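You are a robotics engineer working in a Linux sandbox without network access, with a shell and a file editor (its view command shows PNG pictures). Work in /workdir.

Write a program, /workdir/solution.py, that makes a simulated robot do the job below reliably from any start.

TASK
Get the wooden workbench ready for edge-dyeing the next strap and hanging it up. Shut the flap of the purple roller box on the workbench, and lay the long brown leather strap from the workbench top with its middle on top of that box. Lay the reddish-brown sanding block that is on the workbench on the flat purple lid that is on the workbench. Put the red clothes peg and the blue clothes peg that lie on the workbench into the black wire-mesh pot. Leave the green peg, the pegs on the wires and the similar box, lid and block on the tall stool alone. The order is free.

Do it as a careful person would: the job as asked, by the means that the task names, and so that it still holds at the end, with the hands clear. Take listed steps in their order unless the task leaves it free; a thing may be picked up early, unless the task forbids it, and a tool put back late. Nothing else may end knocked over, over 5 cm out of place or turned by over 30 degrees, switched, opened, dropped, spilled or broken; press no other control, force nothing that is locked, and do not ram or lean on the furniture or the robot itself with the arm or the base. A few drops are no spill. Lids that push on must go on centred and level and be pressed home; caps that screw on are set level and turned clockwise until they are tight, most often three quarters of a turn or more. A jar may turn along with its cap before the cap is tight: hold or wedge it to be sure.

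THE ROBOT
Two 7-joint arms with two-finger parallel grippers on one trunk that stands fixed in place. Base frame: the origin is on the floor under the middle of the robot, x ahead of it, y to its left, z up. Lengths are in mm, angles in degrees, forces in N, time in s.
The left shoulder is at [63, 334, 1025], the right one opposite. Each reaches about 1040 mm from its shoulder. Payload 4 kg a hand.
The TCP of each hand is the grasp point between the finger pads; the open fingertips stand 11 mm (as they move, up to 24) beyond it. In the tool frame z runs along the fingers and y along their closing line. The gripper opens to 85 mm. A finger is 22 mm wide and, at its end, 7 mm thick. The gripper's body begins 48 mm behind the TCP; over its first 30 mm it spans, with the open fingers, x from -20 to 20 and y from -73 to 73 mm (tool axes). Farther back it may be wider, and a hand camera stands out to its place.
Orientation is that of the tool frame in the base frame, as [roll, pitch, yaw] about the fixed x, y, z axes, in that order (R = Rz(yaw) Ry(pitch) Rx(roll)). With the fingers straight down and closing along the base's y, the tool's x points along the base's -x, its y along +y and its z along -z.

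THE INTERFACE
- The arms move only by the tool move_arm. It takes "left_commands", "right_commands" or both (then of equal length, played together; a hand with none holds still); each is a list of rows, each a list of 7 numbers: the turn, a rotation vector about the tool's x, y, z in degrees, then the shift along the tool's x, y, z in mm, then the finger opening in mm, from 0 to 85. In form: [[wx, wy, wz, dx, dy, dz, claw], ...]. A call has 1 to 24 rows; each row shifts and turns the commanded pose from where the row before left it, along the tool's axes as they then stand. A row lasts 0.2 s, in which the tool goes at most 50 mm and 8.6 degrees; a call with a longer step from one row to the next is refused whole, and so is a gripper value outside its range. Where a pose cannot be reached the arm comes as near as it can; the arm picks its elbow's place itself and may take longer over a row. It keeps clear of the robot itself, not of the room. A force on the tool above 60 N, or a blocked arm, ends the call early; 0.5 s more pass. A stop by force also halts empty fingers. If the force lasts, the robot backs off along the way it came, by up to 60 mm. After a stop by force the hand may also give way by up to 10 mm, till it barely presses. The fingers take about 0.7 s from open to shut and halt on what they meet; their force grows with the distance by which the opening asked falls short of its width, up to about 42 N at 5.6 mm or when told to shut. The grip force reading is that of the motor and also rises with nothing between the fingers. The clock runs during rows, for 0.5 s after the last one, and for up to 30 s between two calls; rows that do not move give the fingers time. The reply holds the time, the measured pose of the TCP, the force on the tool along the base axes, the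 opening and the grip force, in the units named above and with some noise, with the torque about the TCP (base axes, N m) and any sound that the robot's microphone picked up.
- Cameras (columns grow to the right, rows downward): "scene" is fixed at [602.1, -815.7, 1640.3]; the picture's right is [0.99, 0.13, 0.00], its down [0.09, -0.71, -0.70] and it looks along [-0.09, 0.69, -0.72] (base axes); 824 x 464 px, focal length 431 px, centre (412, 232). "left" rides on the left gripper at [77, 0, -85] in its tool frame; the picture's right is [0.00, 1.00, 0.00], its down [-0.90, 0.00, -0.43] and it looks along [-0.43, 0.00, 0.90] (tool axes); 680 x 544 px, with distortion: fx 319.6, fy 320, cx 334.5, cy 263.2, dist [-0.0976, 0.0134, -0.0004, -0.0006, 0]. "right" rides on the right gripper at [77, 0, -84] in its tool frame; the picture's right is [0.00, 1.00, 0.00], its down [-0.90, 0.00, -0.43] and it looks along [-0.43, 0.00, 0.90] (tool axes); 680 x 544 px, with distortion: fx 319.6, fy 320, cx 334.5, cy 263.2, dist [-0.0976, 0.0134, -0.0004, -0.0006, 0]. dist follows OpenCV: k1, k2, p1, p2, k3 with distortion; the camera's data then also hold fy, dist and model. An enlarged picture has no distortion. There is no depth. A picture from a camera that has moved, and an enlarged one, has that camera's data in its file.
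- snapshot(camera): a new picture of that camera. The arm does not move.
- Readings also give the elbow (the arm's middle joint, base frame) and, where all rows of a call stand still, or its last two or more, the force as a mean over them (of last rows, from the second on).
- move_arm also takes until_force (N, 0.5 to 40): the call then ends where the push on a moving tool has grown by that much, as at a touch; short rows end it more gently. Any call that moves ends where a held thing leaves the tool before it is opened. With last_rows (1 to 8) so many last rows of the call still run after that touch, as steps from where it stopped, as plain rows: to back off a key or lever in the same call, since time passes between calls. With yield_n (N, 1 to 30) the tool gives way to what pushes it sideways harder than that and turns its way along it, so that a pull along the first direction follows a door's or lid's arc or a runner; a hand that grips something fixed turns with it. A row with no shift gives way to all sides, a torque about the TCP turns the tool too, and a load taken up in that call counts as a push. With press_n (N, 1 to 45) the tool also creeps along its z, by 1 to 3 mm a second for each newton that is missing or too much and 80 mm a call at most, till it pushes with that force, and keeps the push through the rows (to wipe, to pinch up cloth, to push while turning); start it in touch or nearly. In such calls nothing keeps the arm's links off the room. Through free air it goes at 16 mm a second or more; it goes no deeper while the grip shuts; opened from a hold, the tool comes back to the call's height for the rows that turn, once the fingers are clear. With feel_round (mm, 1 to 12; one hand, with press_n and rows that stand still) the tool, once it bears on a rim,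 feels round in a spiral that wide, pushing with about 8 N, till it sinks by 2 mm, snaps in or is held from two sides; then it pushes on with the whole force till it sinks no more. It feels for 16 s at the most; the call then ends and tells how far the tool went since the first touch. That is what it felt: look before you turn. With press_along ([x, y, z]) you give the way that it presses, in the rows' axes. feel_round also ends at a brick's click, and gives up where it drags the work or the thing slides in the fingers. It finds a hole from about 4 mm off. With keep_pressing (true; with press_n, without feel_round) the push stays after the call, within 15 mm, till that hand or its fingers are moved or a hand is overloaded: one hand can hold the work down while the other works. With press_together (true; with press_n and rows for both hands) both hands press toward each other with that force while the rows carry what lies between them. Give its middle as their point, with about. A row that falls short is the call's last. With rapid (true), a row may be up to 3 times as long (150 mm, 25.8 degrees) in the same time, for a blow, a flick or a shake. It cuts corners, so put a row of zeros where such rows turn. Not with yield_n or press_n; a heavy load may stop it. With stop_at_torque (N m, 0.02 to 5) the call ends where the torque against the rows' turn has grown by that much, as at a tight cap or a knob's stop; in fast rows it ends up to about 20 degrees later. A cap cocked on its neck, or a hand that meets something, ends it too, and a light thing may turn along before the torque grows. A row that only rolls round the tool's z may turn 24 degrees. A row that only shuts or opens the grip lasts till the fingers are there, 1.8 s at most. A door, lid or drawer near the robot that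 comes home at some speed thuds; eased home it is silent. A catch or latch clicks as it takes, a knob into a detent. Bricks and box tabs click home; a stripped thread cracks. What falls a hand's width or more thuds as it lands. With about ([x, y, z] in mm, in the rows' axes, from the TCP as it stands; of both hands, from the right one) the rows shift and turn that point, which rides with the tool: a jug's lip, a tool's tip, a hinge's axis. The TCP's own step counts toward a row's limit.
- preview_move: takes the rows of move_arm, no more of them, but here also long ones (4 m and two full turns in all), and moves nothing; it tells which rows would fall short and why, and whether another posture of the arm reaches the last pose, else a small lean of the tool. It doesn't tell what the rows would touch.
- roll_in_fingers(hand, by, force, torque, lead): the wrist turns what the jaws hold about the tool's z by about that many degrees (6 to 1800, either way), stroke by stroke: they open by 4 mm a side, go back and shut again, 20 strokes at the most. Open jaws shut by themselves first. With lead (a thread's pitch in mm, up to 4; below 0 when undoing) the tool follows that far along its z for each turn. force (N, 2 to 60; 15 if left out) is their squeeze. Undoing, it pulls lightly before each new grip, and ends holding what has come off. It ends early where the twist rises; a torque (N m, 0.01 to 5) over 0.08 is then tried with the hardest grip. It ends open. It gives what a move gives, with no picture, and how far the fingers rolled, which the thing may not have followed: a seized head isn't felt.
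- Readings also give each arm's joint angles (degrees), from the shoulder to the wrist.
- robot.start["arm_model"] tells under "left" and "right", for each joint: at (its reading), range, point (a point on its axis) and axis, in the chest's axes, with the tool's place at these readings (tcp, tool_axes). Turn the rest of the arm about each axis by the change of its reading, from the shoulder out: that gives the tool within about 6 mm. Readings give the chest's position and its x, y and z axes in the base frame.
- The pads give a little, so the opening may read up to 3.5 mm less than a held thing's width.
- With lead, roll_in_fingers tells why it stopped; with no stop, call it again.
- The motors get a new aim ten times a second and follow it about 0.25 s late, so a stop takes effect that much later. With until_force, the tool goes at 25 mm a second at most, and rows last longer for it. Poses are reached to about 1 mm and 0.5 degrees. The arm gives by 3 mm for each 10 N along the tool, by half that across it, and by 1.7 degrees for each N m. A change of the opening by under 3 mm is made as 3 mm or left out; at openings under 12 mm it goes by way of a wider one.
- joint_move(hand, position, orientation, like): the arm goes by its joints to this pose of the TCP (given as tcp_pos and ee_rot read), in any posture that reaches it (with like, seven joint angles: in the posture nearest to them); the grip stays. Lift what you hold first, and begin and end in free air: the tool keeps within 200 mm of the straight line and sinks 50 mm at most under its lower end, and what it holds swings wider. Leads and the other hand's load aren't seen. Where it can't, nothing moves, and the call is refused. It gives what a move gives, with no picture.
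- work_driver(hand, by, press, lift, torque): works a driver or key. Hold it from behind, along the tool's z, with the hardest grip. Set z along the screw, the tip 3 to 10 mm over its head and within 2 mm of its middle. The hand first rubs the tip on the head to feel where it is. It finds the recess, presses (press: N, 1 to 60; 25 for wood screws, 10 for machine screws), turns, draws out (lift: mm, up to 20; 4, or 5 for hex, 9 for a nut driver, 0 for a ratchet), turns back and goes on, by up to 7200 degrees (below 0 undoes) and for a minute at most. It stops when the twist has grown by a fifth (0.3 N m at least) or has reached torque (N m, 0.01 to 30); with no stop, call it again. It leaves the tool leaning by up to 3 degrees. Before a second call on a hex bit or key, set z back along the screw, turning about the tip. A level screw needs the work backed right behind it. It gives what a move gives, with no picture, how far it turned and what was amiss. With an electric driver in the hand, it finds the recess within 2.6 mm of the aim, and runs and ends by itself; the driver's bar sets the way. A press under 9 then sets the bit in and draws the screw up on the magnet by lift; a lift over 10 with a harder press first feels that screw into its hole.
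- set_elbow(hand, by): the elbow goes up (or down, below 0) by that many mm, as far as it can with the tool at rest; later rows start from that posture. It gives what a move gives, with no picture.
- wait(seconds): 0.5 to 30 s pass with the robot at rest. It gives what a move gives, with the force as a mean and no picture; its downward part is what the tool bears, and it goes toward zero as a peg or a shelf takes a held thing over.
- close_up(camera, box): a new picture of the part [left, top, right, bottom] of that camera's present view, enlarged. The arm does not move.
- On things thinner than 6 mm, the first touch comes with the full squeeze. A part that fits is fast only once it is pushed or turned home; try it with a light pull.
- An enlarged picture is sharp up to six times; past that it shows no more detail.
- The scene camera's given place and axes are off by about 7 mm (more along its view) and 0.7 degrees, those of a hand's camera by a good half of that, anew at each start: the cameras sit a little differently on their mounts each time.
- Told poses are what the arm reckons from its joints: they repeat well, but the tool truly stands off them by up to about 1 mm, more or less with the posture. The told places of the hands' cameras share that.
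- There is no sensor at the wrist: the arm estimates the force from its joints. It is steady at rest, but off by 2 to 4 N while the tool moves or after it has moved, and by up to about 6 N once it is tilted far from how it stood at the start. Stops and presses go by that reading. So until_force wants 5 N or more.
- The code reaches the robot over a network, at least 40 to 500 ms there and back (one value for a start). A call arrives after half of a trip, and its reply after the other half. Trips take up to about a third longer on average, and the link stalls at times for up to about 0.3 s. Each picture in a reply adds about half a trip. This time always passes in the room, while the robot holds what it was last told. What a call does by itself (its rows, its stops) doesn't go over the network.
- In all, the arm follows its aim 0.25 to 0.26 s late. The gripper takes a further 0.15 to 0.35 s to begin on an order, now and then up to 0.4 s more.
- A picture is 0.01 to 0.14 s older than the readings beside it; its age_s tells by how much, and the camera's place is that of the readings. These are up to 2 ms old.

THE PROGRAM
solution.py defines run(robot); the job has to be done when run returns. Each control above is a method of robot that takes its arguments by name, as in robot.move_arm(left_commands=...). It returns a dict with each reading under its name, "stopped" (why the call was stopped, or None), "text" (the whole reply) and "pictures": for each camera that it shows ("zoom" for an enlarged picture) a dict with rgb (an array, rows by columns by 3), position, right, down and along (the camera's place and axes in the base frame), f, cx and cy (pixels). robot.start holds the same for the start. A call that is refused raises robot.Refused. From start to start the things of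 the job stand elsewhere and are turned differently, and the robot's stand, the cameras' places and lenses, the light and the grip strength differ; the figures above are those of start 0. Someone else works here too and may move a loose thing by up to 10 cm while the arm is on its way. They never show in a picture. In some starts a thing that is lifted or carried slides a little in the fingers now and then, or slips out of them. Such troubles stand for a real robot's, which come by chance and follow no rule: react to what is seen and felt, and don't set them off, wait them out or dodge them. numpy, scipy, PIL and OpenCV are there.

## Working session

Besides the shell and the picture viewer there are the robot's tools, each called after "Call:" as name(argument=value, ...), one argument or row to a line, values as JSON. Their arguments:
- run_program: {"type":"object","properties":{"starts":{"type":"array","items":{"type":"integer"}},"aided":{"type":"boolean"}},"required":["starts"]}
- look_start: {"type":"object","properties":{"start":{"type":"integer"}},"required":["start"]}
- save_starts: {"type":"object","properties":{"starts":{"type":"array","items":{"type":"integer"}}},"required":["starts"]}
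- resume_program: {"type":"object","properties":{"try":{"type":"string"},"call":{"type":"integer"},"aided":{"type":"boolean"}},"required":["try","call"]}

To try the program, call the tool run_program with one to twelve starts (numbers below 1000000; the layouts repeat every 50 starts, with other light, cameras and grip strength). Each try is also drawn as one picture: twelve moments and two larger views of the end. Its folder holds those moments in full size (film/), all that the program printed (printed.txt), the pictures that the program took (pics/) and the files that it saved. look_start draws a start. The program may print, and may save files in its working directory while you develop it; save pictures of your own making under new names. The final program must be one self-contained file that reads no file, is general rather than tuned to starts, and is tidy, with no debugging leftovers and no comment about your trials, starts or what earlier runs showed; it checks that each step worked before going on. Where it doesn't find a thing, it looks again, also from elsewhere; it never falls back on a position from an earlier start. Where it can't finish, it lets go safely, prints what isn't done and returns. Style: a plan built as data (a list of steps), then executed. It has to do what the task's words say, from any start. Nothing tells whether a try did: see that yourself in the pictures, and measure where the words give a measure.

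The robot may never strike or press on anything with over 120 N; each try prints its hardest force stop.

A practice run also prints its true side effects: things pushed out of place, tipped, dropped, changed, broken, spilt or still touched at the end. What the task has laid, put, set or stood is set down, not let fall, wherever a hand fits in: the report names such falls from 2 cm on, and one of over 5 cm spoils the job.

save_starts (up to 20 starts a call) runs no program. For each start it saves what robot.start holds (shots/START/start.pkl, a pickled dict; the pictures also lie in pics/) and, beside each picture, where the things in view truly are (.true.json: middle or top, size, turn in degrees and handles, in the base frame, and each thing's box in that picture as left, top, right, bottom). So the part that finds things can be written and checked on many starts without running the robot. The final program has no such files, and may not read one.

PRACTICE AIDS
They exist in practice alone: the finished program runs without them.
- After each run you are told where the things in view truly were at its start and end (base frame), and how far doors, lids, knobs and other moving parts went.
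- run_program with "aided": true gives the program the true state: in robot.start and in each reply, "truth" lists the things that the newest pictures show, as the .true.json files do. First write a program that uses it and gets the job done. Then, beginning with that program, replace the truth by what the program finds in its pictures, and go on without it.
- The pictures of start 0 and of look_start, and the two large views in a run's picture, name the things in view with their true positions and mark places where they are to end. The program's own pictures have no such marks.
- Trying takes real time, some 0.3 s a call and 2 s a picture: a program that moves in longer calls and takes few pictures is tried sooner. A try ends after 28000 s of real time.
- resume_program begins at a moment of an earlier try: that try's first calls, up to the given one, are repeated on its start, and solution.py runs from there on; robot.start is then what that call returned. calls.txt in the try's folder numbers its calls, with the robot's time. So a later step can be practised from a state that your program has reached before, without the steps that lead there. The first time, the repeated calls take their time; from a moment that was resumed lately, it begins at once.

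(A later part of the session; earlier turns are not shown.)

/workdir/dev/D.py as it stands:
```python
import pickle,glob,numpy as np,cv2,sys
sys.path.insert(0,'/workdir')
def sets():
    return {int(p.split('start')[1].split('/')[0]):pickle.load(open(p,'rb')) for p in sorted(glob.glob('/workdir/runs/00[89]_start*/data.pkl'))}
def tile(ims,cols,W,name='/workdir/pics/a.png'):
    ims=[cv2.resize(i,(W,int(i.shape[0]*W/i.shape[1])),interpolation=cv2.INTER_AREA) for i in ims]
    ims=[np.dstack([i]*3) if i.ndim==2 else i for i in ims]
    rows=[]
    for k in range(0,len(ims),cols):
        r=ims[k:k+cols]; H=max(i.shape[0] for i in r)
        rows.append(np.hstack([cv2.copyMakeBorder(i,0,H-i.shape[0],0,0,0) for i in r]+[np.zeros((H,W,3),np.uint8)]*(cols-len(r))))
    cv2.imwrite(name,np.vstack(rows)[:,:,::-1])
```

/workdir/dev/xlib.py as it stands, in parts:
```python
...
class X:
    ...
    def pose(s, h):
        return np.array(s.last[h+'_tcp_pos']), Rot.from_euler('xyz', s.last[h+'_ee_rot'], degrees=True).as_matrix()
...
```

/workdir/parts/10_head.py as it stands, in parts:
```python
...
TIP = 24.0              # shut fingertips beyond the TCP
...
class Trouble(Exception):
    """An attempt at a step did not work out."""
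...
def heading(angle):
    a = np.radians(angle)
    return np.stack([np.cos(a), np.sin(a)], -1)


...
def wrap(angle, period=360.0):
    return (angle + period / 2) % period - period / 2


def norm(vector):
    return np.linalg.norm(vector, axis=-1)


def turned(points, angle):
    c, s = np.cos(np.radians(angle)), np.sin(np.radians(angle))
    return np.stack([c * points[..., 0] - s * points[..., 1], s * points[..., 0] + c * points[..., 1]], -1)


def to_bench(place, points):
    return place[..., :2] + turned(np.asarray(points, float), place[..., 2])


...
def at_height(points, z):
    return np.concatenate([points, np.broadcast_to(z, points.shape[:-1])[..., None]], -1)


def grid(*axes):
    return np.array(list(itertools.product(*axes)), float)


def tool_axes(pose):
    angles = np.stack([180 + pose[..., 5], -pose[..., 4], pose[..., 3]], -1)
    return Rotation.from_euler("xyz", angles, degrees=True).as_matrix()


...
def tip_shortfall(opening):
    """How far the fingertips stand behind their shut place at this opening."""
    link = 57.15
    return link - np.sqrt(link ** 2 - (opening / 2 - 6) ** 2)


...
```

View /workdir/pics/a.png

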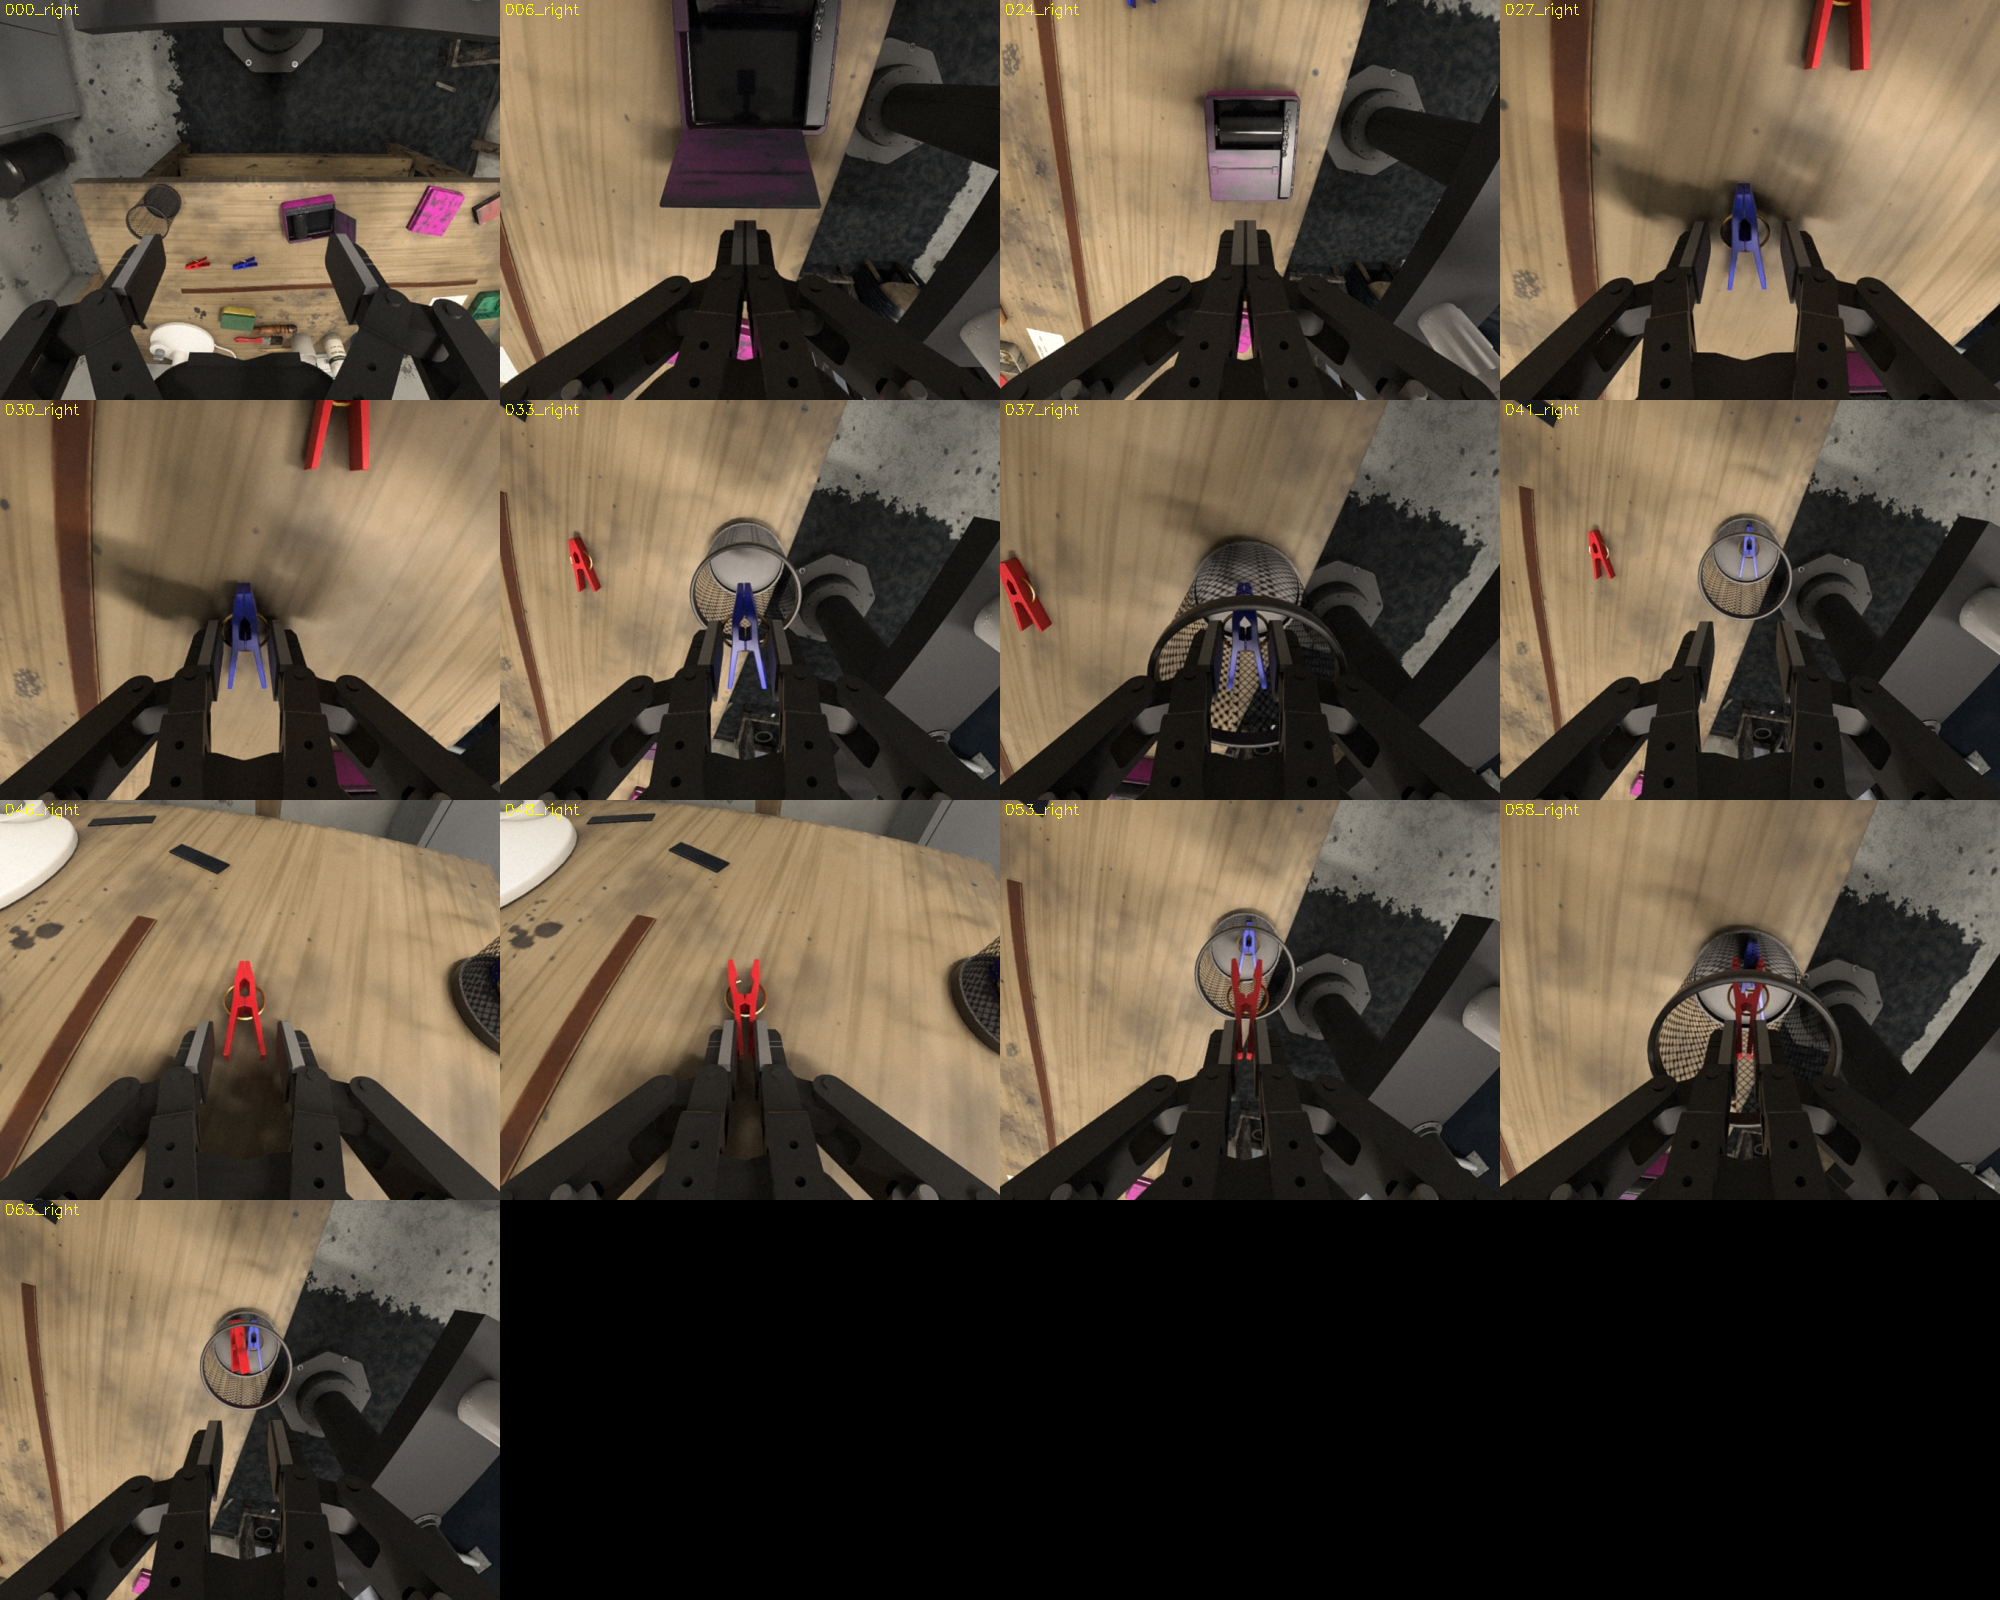

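```bash
cd /workdir && cat > parts/30_views.py <<'EOF'

# ---------------------------------------------------------------- pictures

CELL = 2.0                                  # side of a cell in a map of the bench
MAP_ORIGIN = np.array([250.0, -1000.0])
MAP_SHAPE = (450, 1000)


def ramp(value, zero, one):
    return np.clip((value - zero) / (one - zero), 0, 1)


def cell_points(cells):
    return MAP_ORIGIN + CELL * np.asarray(cells, float)


def disc(radius):
    return cv2.getStructuringElement(cv2.MORPH_ELLIPSE, (2 * int(radius) + 1,) * 2)


def fill_hull(image, pixels, value):
    cv2.fillConvexPoly(image, cv2.convexHull(np.round(pixels * 16).astype(np.int32)), value, shift=4)


class View:
    """A hand camera's picture, freed of distortion, with its pixels sorted by colour."""

    BORDER = 40

    def __init__(self, picture, pose, opening):
        self.pose = pose
        self.eye = np.array(picture["position"], float)
        self.axes = np.array([picture["right"], picture["down"], picture["along"]], float)
        lens = np.array([[picture["f"], 0, picture["cx"]], [0, picture["fy"], picture["cy"]], [0, 0, 1]])
        self.lens = lens + [[0, 0, self.BORDER], [0, 0, self.BORDER], [0, 0, 0]]
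        rows, columns = picture["rgb"].shape[:2]
        self.size = (columns + 2 * self.BORDER, rows + 2 * self.BORDER)
        u, v = cv2.initUndistortRectifyMap(lens, np.array(picture["dist"]), None, self.lens, self.size, cv2.CV_32F)
        self.rgb = cv2.remap(picture["rgb"].astype(np.float32), u, v, cv2.INTER_LINEAR)
        framed = (u > 2) & (u < columns - 3) & (v > 2) & (v < rows - 3)
        self.seen = (framed & ~self.own_fingers(opening)).astype(np.float32)
        self.tones = self.tones_against_wood()
        self.colours = self.sort_colours()

    def project(self, points):
        local = (points - self.eye) @ self.axes.T
        return (local[..., :2] / np.maximum(local[..., 2:], 5.0)) * np.diag(self.lens)[:2] + self.lens[:2, 2]

    def sample(self, image, points):
        pixels = self.project(points)
        return ndimage.map_coordinates(image, [pixels[..., 1], pixels[..., 0]], order=1)

    def flatten(self, image, z):
        """The image as a map of the level plane at height z."""
        plane = np.array([[0, CELL, 0], [CELL, 0, 0], [*MAP_ORIGIN, z] - self.eye]).T
        return cv2.warpPerspective(image, self.lens @ self.axes @ plane, MAP_SHAPE[::-1],
                                   flags=cv2.INTER_LINEAR | cv2.WARP_INVERSE_MAP)

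    def own_fingers(self, opening):
        half, short = opening / 2, tip_shortfall(opening)
        pad = grid([-11, 11], [half, half + 8], [-short, -short - 38])
        joint = np.r_[grid([-12, 12], [half + 4, half + 13], [-short - 18, -short - 45]), pad[1::2]]
        links = np.r_[grid([-18, 19], [half + 2, half + 22], [-short - 38]), grid([14], [half + 34], [-short - 46]),
                      grid([20], [5, 75], [-84])]
        body = grid([-30, 30], [-45, 45], [-72, -90])
        mask = np.zeros(self.size[::-1], np.uint8)
        for part, side in itertools.product((pad, joint, links, body), (-1, 1)):
            fill_hull(mask, self.project(self.pose[:3] + (part * [1, side, 1]) @ tool_axes(self.pose).T), 1)
        return cv2.dilate(mask, disc(6)) > 0

    def tones_against_wood(self):
        """Redness, blueness and lightness of each pixel, as logarithms, with the bench's wood at zero."""
        r, g, b = cv2.split(np.log(cv2.GaussianBlur(self.rgb, (0, 0), 0.7) + 10))
        tones = np.dstack([r - g, b - g, g])
        wood = (self.seen > 0) & (abs(r - g - 0.17) < 0.14) & (abs(b - g + 0.29) < 0.21) & (g > 4.3)
        if wood.sum() < 2000:
            raise Trouble("the bench is not in view")
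        return tones - np.median(tones[wood], axis=0)

    def sort_colours(self):
        red, blue, light = cv2.split(self.tones)
        colours = {
            "wood": ramp(red, 0.13, 0.07) * ramp(blue, 0.16, 0.09) * ramp(red, -0.13, -0.08) * ramp(light, -1.5, -1.1),
            "grey": ramp(blue, 0.09, 0.16) * ramp(red, 0.02, -0.04) * ramp(blue, 0.48, 0.38),
            "purple": ramp(red, -0.05, 0.02) * ramp(blue - 0.45 * red, 0.2, 0.28),
            "salmon": ramp(red, 0.04, 0.11) * ramp(blue - 0.2 * red, 0.04, 0.09) * ramp(blue - 0.45 * red, 0.26, 0.18),
            "leather": ramp(red, 0.07, 0.14) * ramp(blue - 0.2 * red, 0.09, 0.04) * ramp(light, -0.15, -0.35),
            "red": ramp(red, 0.22, 0.42) * ramp(blue - 0.2 * red, -0.04, 0.04) * ramp(blue - 0.3 * red, 0.3, 0.2),
            "blue": ramp(blue, 0.36, 0.55) * ramp(red - 0.05 * blue, 0.0, -0.07),
        }
        return {name: share * self.seen for name, share in colours.items()}
EOF
cat > dev/V.py <<'EOF'
import sys,glob,json; sys.path.insert(0,'/workdir/dev')
from D import *
for f in sorted(glob.glob('/workdir/parts/[1-4]*.py')): exec(compile(open(f).read(),f,'exec'))
np.set_printoptions(precision=1,suppress=True,linewidth=200)
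def pose_of(tcp,rot):
    p=np.array([*tcp,rot[2],-rot[1],wrap(rot[0]-180)]); p[:3]+=TIP*tool_axes(p)[:,2]; return p
def view(x): return View(x['pic'],pose_of(x['tcp'],x['rot']),x['width'])
PAL=dict(wood=(90,70,30),grey=(150,150,150),purple=(255,0,255),salmon=(255,160,120),leather=(255,255,0),red=(255,0,0),blue=(0,80,255))
def paint(v):
    o=np.zeros(v.rgb.shape,np.float32)
    for n in PAL:
        c=v.colours[n][...,None]; o=o*(1-c)+c*PAL[n]
    o[v.seen==0]=v.rgb[v.seen==0]*[0.6,1.6,0.6]
    return np.clip(o,0,255).astype(np.uint8)
EOF
python3 -c "
exec(open('dev/V.py').read())
S=sets()
d=S[9]['data']
import time; t=time.time()
V=[view(x) for x in d]; print(time.time()-t)
tile([paint(v) for v in V],4,500)
"
```

```text
0.48798608779907227
```

View /workdir/pics/a.png

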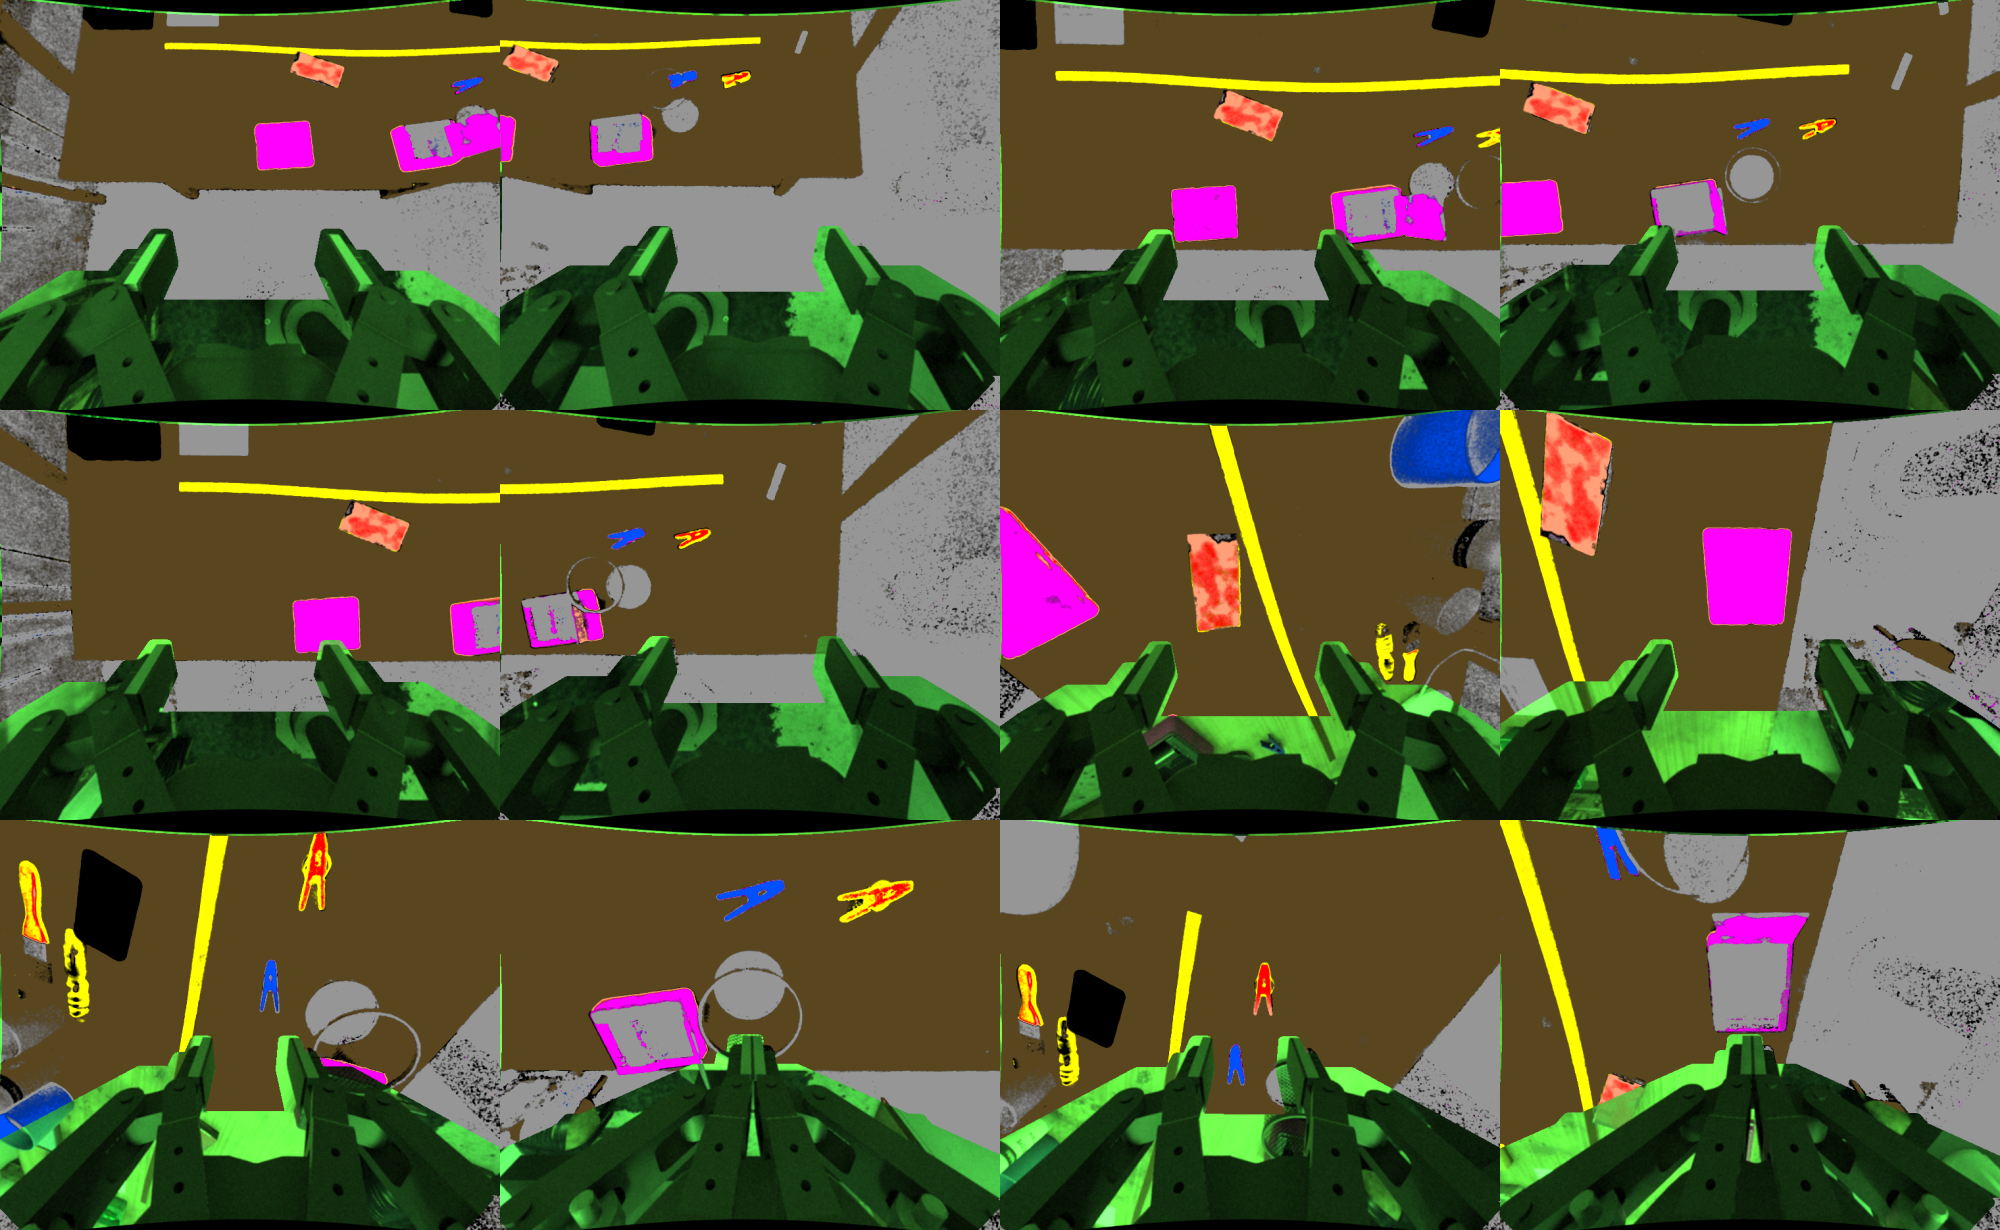

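```bash
cd /workdir && python3 - <<'EOF'
s=open('parts/30_views.py').read()
s=s.replace('''        body = grid([-30, 30], [-45, 45], [-72, -90])''','''        body = grid([-20, 19], [-45, 45], [-72, -90])''')
s=s.replace('''            "leather": ramp(red, 0.07, 0.14) * ramp(blue - 0.2 * red, 0.09, 0.04) * ramp(light, -0.15, -0.35),
            "red": ramp(red, 0.22, 0.42) * ramp(blue - 0.2 * red, -0.04, 0.04) * ramp(blue - 0.3 * red, 0.3, 0.2),
''','''            "leather": ramp(red, 0.07, 0.14) * ramp(red, 0.55, 0.4) * ramp(blue - 0.2 * red, 0.09, 0.04)
            * ramp(light, -0.15, -0.35),
            "red": ramp(red + 0.5 * light, 0.02, 0.18) * ramp(red, 0.15, 0.35) * ramp(blue - 0.3 * red, 0.3, 0.2),
''')
open('parts/30_views.py','w').write(s)
EOF
cat > parts/35_things.py <<'EOF'


# ---------------------------------------------------------------- the things

def slab(xs, ys, zs):
    return grid(xs, ys, zs)


def drum(radius, zs):
    return np.concatenate([at_height(radius * heading(np.arange(0, 360, 15)), z) for z in zs])


def prism(outline, height):
    return np.concatenate([at_height(np.array(outline, float), z) for z in (0.0, height)])


@dataclass(eq=False)
class Part:
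    """A convex piece of a thing: the colours that speak for it, and those that don't speak against it."""
    corners: np.ndarray
    shows: tuple = ()
    allows: tuple = ()


@dataclass(eq=False)
class Kind:
    """A thing's looks (later parts cover earlier ones) and its bulk as (middle, half sizes, rounding, height)."""
    colour: str
    height: float
    symmetry: float
    parts: tuple
    bulk: tuple


HINGE = np.array([-53.0, 7.0, 31.0])        # middle of the flap's hinge, in the box's axes
FLAP_LENGTH, FLAP_WIDTH, FLAP_OPEN = 58.0, 74.0, 115.0
RIM_RADIUS = 40.0


def roller_box(angle):
    reach, rise = FLAP_LENGTH * heading(angle)
    flap = HINGE + [[k * reach, side * FLAP_WIDTH / 2, k * rise + 2] for k in (0, 1) for side in (-1, 1)]
    parts = (Part(slab([-56, 56], [-46, 46], [0, 31]), ("purple",), ("grey", "leather")),
             Part(slab([-47, 50], [-42, 37], [32]), ("grey",), ("leather",)),
             Part(flap, ("purple",), ("grey", "leather")))
    bulk = [((0, 0), (56, 46), 0, 34)]
    if angle > 0:
        bulk.append((HINGE[:2] + [reach / 2, 0], (abs(reach) / 2 + 2, FLAP_WIDTH / 2), 0, HINGE[2] + rise + 2))
    return Kind("purple", 32.0, 360.0, parts, tuple(bulk))


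def clothes_peg(colour):
    levers = [[(31, 0), (31, 3 * s), (12, 6.5 * s), (-2, 7 * s), (-2, 0)] for s in (-1, 1)]
    levers += [[(-2, 3 * s), (-2, 7 * s), (-31, 11.5 * s), (-31, 8 * s)] for s in (-1, 1)]
    return Kind(colour, 13.0, 360.0, tuple(Part(prism(lever, 12.0), (colour,)) for lever in levers),
                (((0, 0), (31, 13), 0, 13),))


OPEN_BOX, SHUT_BOX = roller_box(FLAP_OPEN), roller_box(0.0)
LID = Kind("purple", 20.0, 180.0, (Part(slab([-59, 59], [-49, 49], [0, 19]), ("purple",), ("salmon", "leather")),),
           (((0, 0), (59, 49), 0, 20),))
BLOCK = Kind("salmon", 17.0, 180.0, (Part(slab([-57.5, 57.5], [-27, 27], [0, 17]), ("salmon",), ("grey",)),),
             (((0, 0), (57.5, 27), 0, 17),))
POT = Kind("grey", 98.0, 0.0, (Part(drum(RIM_RADIUS + 0.5, [96, 98]), ("grey",), ("purple", "leather")),
                               Part(drum(RIM_RADIUS - 2.5, [97])),
                               Part(drum(RIM_RADIUS - 2, [0, 5]), ("grey", "red", "blue"), ("purple",))),
           (((0, 0), (0, 0), RIM_RADIUS + 1, 99),))
RED_PEG, BLUE_PEG = clothes_peg("red"), clothes_peg("blue")


class Matcher:
    """Lays a kind's outline over some views and tells how well it fits at a place."""

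    def __init__(self, kind, views, floor):
        self.kind, self.floor = kind, floor
        self.corners = np.concatenate([part.corners for part in kind.parts])
        self.splits = np.cumsum([len(part.corners) for part in kind.parts])[:-1]
        self.evidence = {view: [self.weigh(view, part) for part in kind.parts] for view in views}

    @staticmethod
    def weigh(view, part):
        if not part.shows:
            return None
        shown = np.minimum(sum(view.colours[name] for name in part.shows), 1)
        allowed = np.minimum(shown + sum(view.colours[name] for name in part.allows), 1)
        return shown + allowed - view.seen

    def points(self, place):
        return at_height(to_bench(place, self.corners[:, :2]), self.floor + self.corners[:, 2])

    def share_seen(self, view, place):
        return view.sample(view.seen, self.points(place)).mean()

    def paint(self, view, place, margin=0):
        """The window of the view that holds the thing, and there the number of the part in each pixel."""
        pixels = view.project(self.points(place))
        low = np.clip(pixels.min(0) - margin, 0, np.subtract(view.size, 1)).astype(int)
        high = np.clip(pixels.max(0) + margin + 2, low + 1, view.size).astype(int)
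        labels = np.zeros((high - low)[::-1], np.uint8)
        for number, outline in enumerate(np.split(pixels - low, self.splits), 1):
            fill_hull(labels, outline, number if self.kind.parts[number - 1].shows else 0)
        return np.s_[low[1]:high[1], low[0]:high[0]], labels

    def score(self, views, place):
        total = 0.0
        for view in views:
            window, labels = self.paint(view, place)
            for number, evidence in enumerate(self.evidence[view], 1):
                if evidence is not None:
                    total += evidence[window][labels == number].sum()
        return total

    def quality(self, views, place):
        """Near 1 where the outline is filled with the right colours and the kind's own colour ends there."""
        area, spilt, fringe_area = 1.0, 0.0, 1.0
        for view in views:
            margin = 2 + int(10 * view.lens[0, 0] / norm(view.eye - at_height(place[:2], self.floor)))
            window, labels = self.paint(view, place, margin)
            fringe = cv2.dilate(labels, disc(margin)) > 0
            fringe &= cv2.dilate(labels, disc(2)) == 0
            area += view.seen[window][labels > 0].sum()
            fringe_area += view.seen[window][fringe].sum()
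            spilt += view.colours[self.kind.colour][window][fringe].sum()
        return self.score(views, place) / area - spilt / fringe_area

    def climb(self, views, place):
        moves = np.r_[np.eye(3), -np.eye(3)][[0, 1, 3, 4] if self.kind.symmetry == 0 else slice(None)]
        best = self.score(views, place)
        for stride in (8, 4, 2, 1, 0.5):
            for _ in range(6):
                before = best
                for move in stride * moves:
                    trial = place + [*turned(move[:2], place[2]), move[2]]
                    score = self.score(views, trial)
                    if score > best:
                        best, place = score, trial
                if best == before:
                    break
        return place

    def fit(self, guess, any_turn=False):
        """The best place near a guess, with its quality."""
        views = [view for view in self.evidence if self.share_seen(view, guess) > 0.4]
        if not views:
            return guess, -1.0
        starts = [guess]
        if any_turn and self.kind.symmetry:
            turns = [guess + [0, 0, angle] for angle in np.arange(0, self.kind.symmetry, 15)]
            scores = np.array([self.score(views, place) for place in turns])
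            peaks = np.flatnonzero((scores >= np.roll(scores, 1)) & (scores >= np.roll(scores, -1)))
            starts = [turns[i] for i in sorted(peaks, key=lambda i: -scores[i])[:4]]
        place = max((self.climb(views, start) for start in starts), key=lambda p: self.score(views, p))
        return place, self.quality(views, place)

    def search(self, allowed):
        """The best place among the patches of the kind's colour in the allowed cells, with its quality."""
        body = self.kind.parts[-1 if self.kind is POT else 0].corners
        shares = mosaic(self.evidence, self.kind.colour, self.floor + body[:, 2].max())
        radius = norm(body[:, :2]).max()
        patches = cv2.GaussianBlur(shares * allowed, (0, 0), 0.7 * radius / CELL)
        found = [(np.zeros(3), -1.0)]
        for _ in range(5):
            cell = np.unravel_index(np.argmax(patches), MAP_SHAPE)
            if patches[cell] < 0.04:
                break
            found.append(self.fit(np.append(cell_points(cell), 0.0), any_turn=True))
            cv2.circle(patches, (int(cell[1]), int(cell[0])), int(1.6 * radius / CELL), 0, -1)
        return max(found, key=lambda result: result[1])


def mosaic(views, colour, z):
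    """For each cell of the level plane at z, the share of the views that see this colour there."""
    shares = sum(view.flatten(view.colours[colour], z) for view in views)
    return shares / np.maximum(sum(view.flatten(view.seen, z) for view in views), 0.5)


def measure_height(pairs):
    """Height of the level plane on which the wood's grain agrees between the two views of each pair."""
    def grain(view, z):
        light = view.flatten(view.tones[..., 2], z)
        wood = cv2.erode(view.flatten(view.colours["wood"], z), disc(5))
        return np.clip(cv2.GaussianBlur(light, (0, 0), 1) - cv2.GaussianBlur(light, (0, 0), 4), -0.05, 0.05) * wood

    def agreement(z):
        return sum(float((grain(a, z) * grain(b, z)).sum()) for a, b in pairs)

    rough = max(np.arange(700.0, 920.0, 4.0), key=agreement)
    return max(rough + np.arange(-3, 3.1, 0.5), key=agreement)


def find_top(views, z):
    """The cells of the bench top: the hull of the largest stretch of wood that all views agree on."""
    wood = cv2.morphologyEx((mosaic(views, "wood", z) > 0.8).astype(np.uint8), cv2.MORPH_OPEN, np.ones((31, 31)))
    outlines, _ = cv2.findContours(wood, cv2.RETR_EXTERNAL, cv2.CHAIN_APPROX_SIMPLE)
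    if not outlines:
        raise Trouble("the bench is not in view")
    top = np.zeros(MAP_SHAPE, np.uint8)
    cv2.fillConvexPoly(top, cv2.convexHull(max(outlines, key=cv2.contourArea)), 1)
    return top > 0
EOF
cat > dev/t1.py <<'EOF'
exec(open('/workdir/dev/V.py').read())
import time
S=sets()
NAMES={'roller box':OPEN_BOX,'roller box lid':LID,'sanding block':BLOCK,'pen pot':POT}
def truths(d):
    T={}
    for x in [dict(truth=d['start']['truth'])]+d['data'][:6]:
        for t in x['truth']:
            if t['name'] in NAMES: T[t['name']]=(NAMES[t['name']],np.array([*t['centre'][:2],t['yaw']]))
            if t['name']=='19 mm leather strap': T['s']=t['centre']
    sx,sy,_=T.pop('s')
    T['red']=(RED_PEG,np.array([sx-96,sy-384,-72])); T['blue']=(BLUE_PEG,np.array([sx-96,sy-264,-72]))
    return T,(sx,sy)
if __name__=='__main__':
  ims=[]
  for k,d in S.items():
    V=[view(x) for x in d['data']]; t0=time.time()
    z=measure_height([(V[0],V[2]),(V[1],V[3]),(V[0],V[4]),(V[1],V[5])]); t1=time.time()
    top=find_top(V[:6],z); T,(sx,sy)=truths(d)
    X=MAP_ORIGIN[0]+CELL*np.arange(MAP_SHAPE[0])
    al=top&(X<sx+50)[:,None]
    o=f'{k:2d} z {z:.1f} edge {X[top[:,500]].min()-(sx-308):.0f} '
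    for n,(K,p) in T.items():
        q,g=Matcher(K,V[:6],z).search(al); e=q-p; e[2]=wrap(e[2],K.symmetry or 1e-3)
        o+=f'| {n[-4:]} {e[0]:.1f},{e[1]:.1f},{e[2]:.0f} q{g:.2f} '
    print(o,f'{t1-t0:.1f} {time.time()-t1:.1f}')
    m=mosaic(V[:6],'wood',z); ims.append((np.dstack([m,m,top])*255).astype(np.uint8)[::-1,::-1].copy())
  tile(ims,3,660)
EOF
python3 dev/t1.py
```

```text
 1 z 799.0 edge 74 | lock -701.0,-382.0,34 q-1.00 |  lid 87.4,-152.0,50 q-0.29 |  pot -1.0,-0.5,-0 q0.65 |  box -0.6,0.1,-2 q0.70 | red 1.6,-0.7,1 q0.81 | blue 0.4,-1.3,1 q0.52  4.5 2.4
 0 z 798.0 edge 14 | lock -0.8,4.8,-0 q0.73 |  lid -4.9,6.1,-1 q0.86 |  pot -53.0,410.0,0 q0.50 |  box -4.7,5.1,-2 q0.60 | red 20.9,822.8,-24 q0.17 | blue -690.0,179.0,72 q-1.00  4.5 2.1
15 z 797.0 edge 16 | lock -647.0,-497.0,-84 q-1.00 |  lid -144.9,-292.5,-32 q-0.26 |  pot 2.0,4.5,0 q0.47 |  box -3.1,4.6,-2 q0.53 | red 2.4,-6.5,1 q0.62 | blue 1.3,-1.1,3 q0.45  4.5 1.6
19 z 795.5 edge -18 | lock -3.6,3.1,1 q0.67 |  lid -1.9,1.7,0 q0.84 |  pot -5.0,2.0,0 q0.46 |  box -281.3,187.6,-8 q0.61 | red 0.8,0.1,0 q0.56 | blue 0.9,2.9,0 q0.60  4.5 2.3
 3 z 798.0 edge -10 | lock -2.4,5.8,0 q0.74 |  lid -0.5,2.8,1 q0.85 |  pot -2.0,0.0,0 q0.59 |  box -2.8,2.0,-1 q0.57 | red -0.9,-1.2,0 q0.64 | blue -0.4,-0.1,1 q0.64  4.2 2.0
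52 z 803.0 edge 2 | lock 10.2,5.7,-1 q0.62 |  lid 3.7,3.5,0 q0.78 |  pot -67.5,245.5,0 q0.39 |  box -156.3,267.3,86 q0.62 | red -122.9,582.4,-54 q0.34 | blue 4.7,1.4,-1 q-0.18  4.5 2.1
55 z 803.0 edge -10 | lock -2.6,4.2,-0 q0.75 |  lid 0.5,3.6,-1 q0.88 |  pot -2.5,4.0,0 q0.54 |  box 0.2,3.0,-2 q0.74 | red -1.2,3.4,1 q0.62 | blue 0.3,1.2,0 q0.61  4.6 2.4
61 z 798.0 edge 100 | lock -712.0,-177.0,8 q-1.00 |  lid -3.3,6.4,0 q0.87 |  pot -2.0,3.5,0 q0.58 |  box -4.5,4.0,-1 q0.69 | red -1.8,3.4,0 q0.82 | blue -2.1,2.8,0 q0.73  4.5 2.1
 8 z 796.0 edge -10 | lock -1.4,-0.2,0 q0.63 |  lid -2.4,2.5,0 q0.88 |  pot -2.5,2.5,0 q0.57 |  box -4.2,2.2,-1 q0.66 | red -1.9,-1.5,0 q0.76 | blue -1.9,-1.1,1 q0.64  4.3 2.3
 9 z 798.5 edge 16 | lock 3.8,-1.7,0 q0.53 |  lid 1.5,0.6,0 q0.84 |  pot -51.0,111.0,0 q0.40 |  box -140.1,401.0,-162 q0.51 | red 33.6,488.7,132 q0.05 | blue -790.0,179.0,72 q-1.00  4.4 2.6
```

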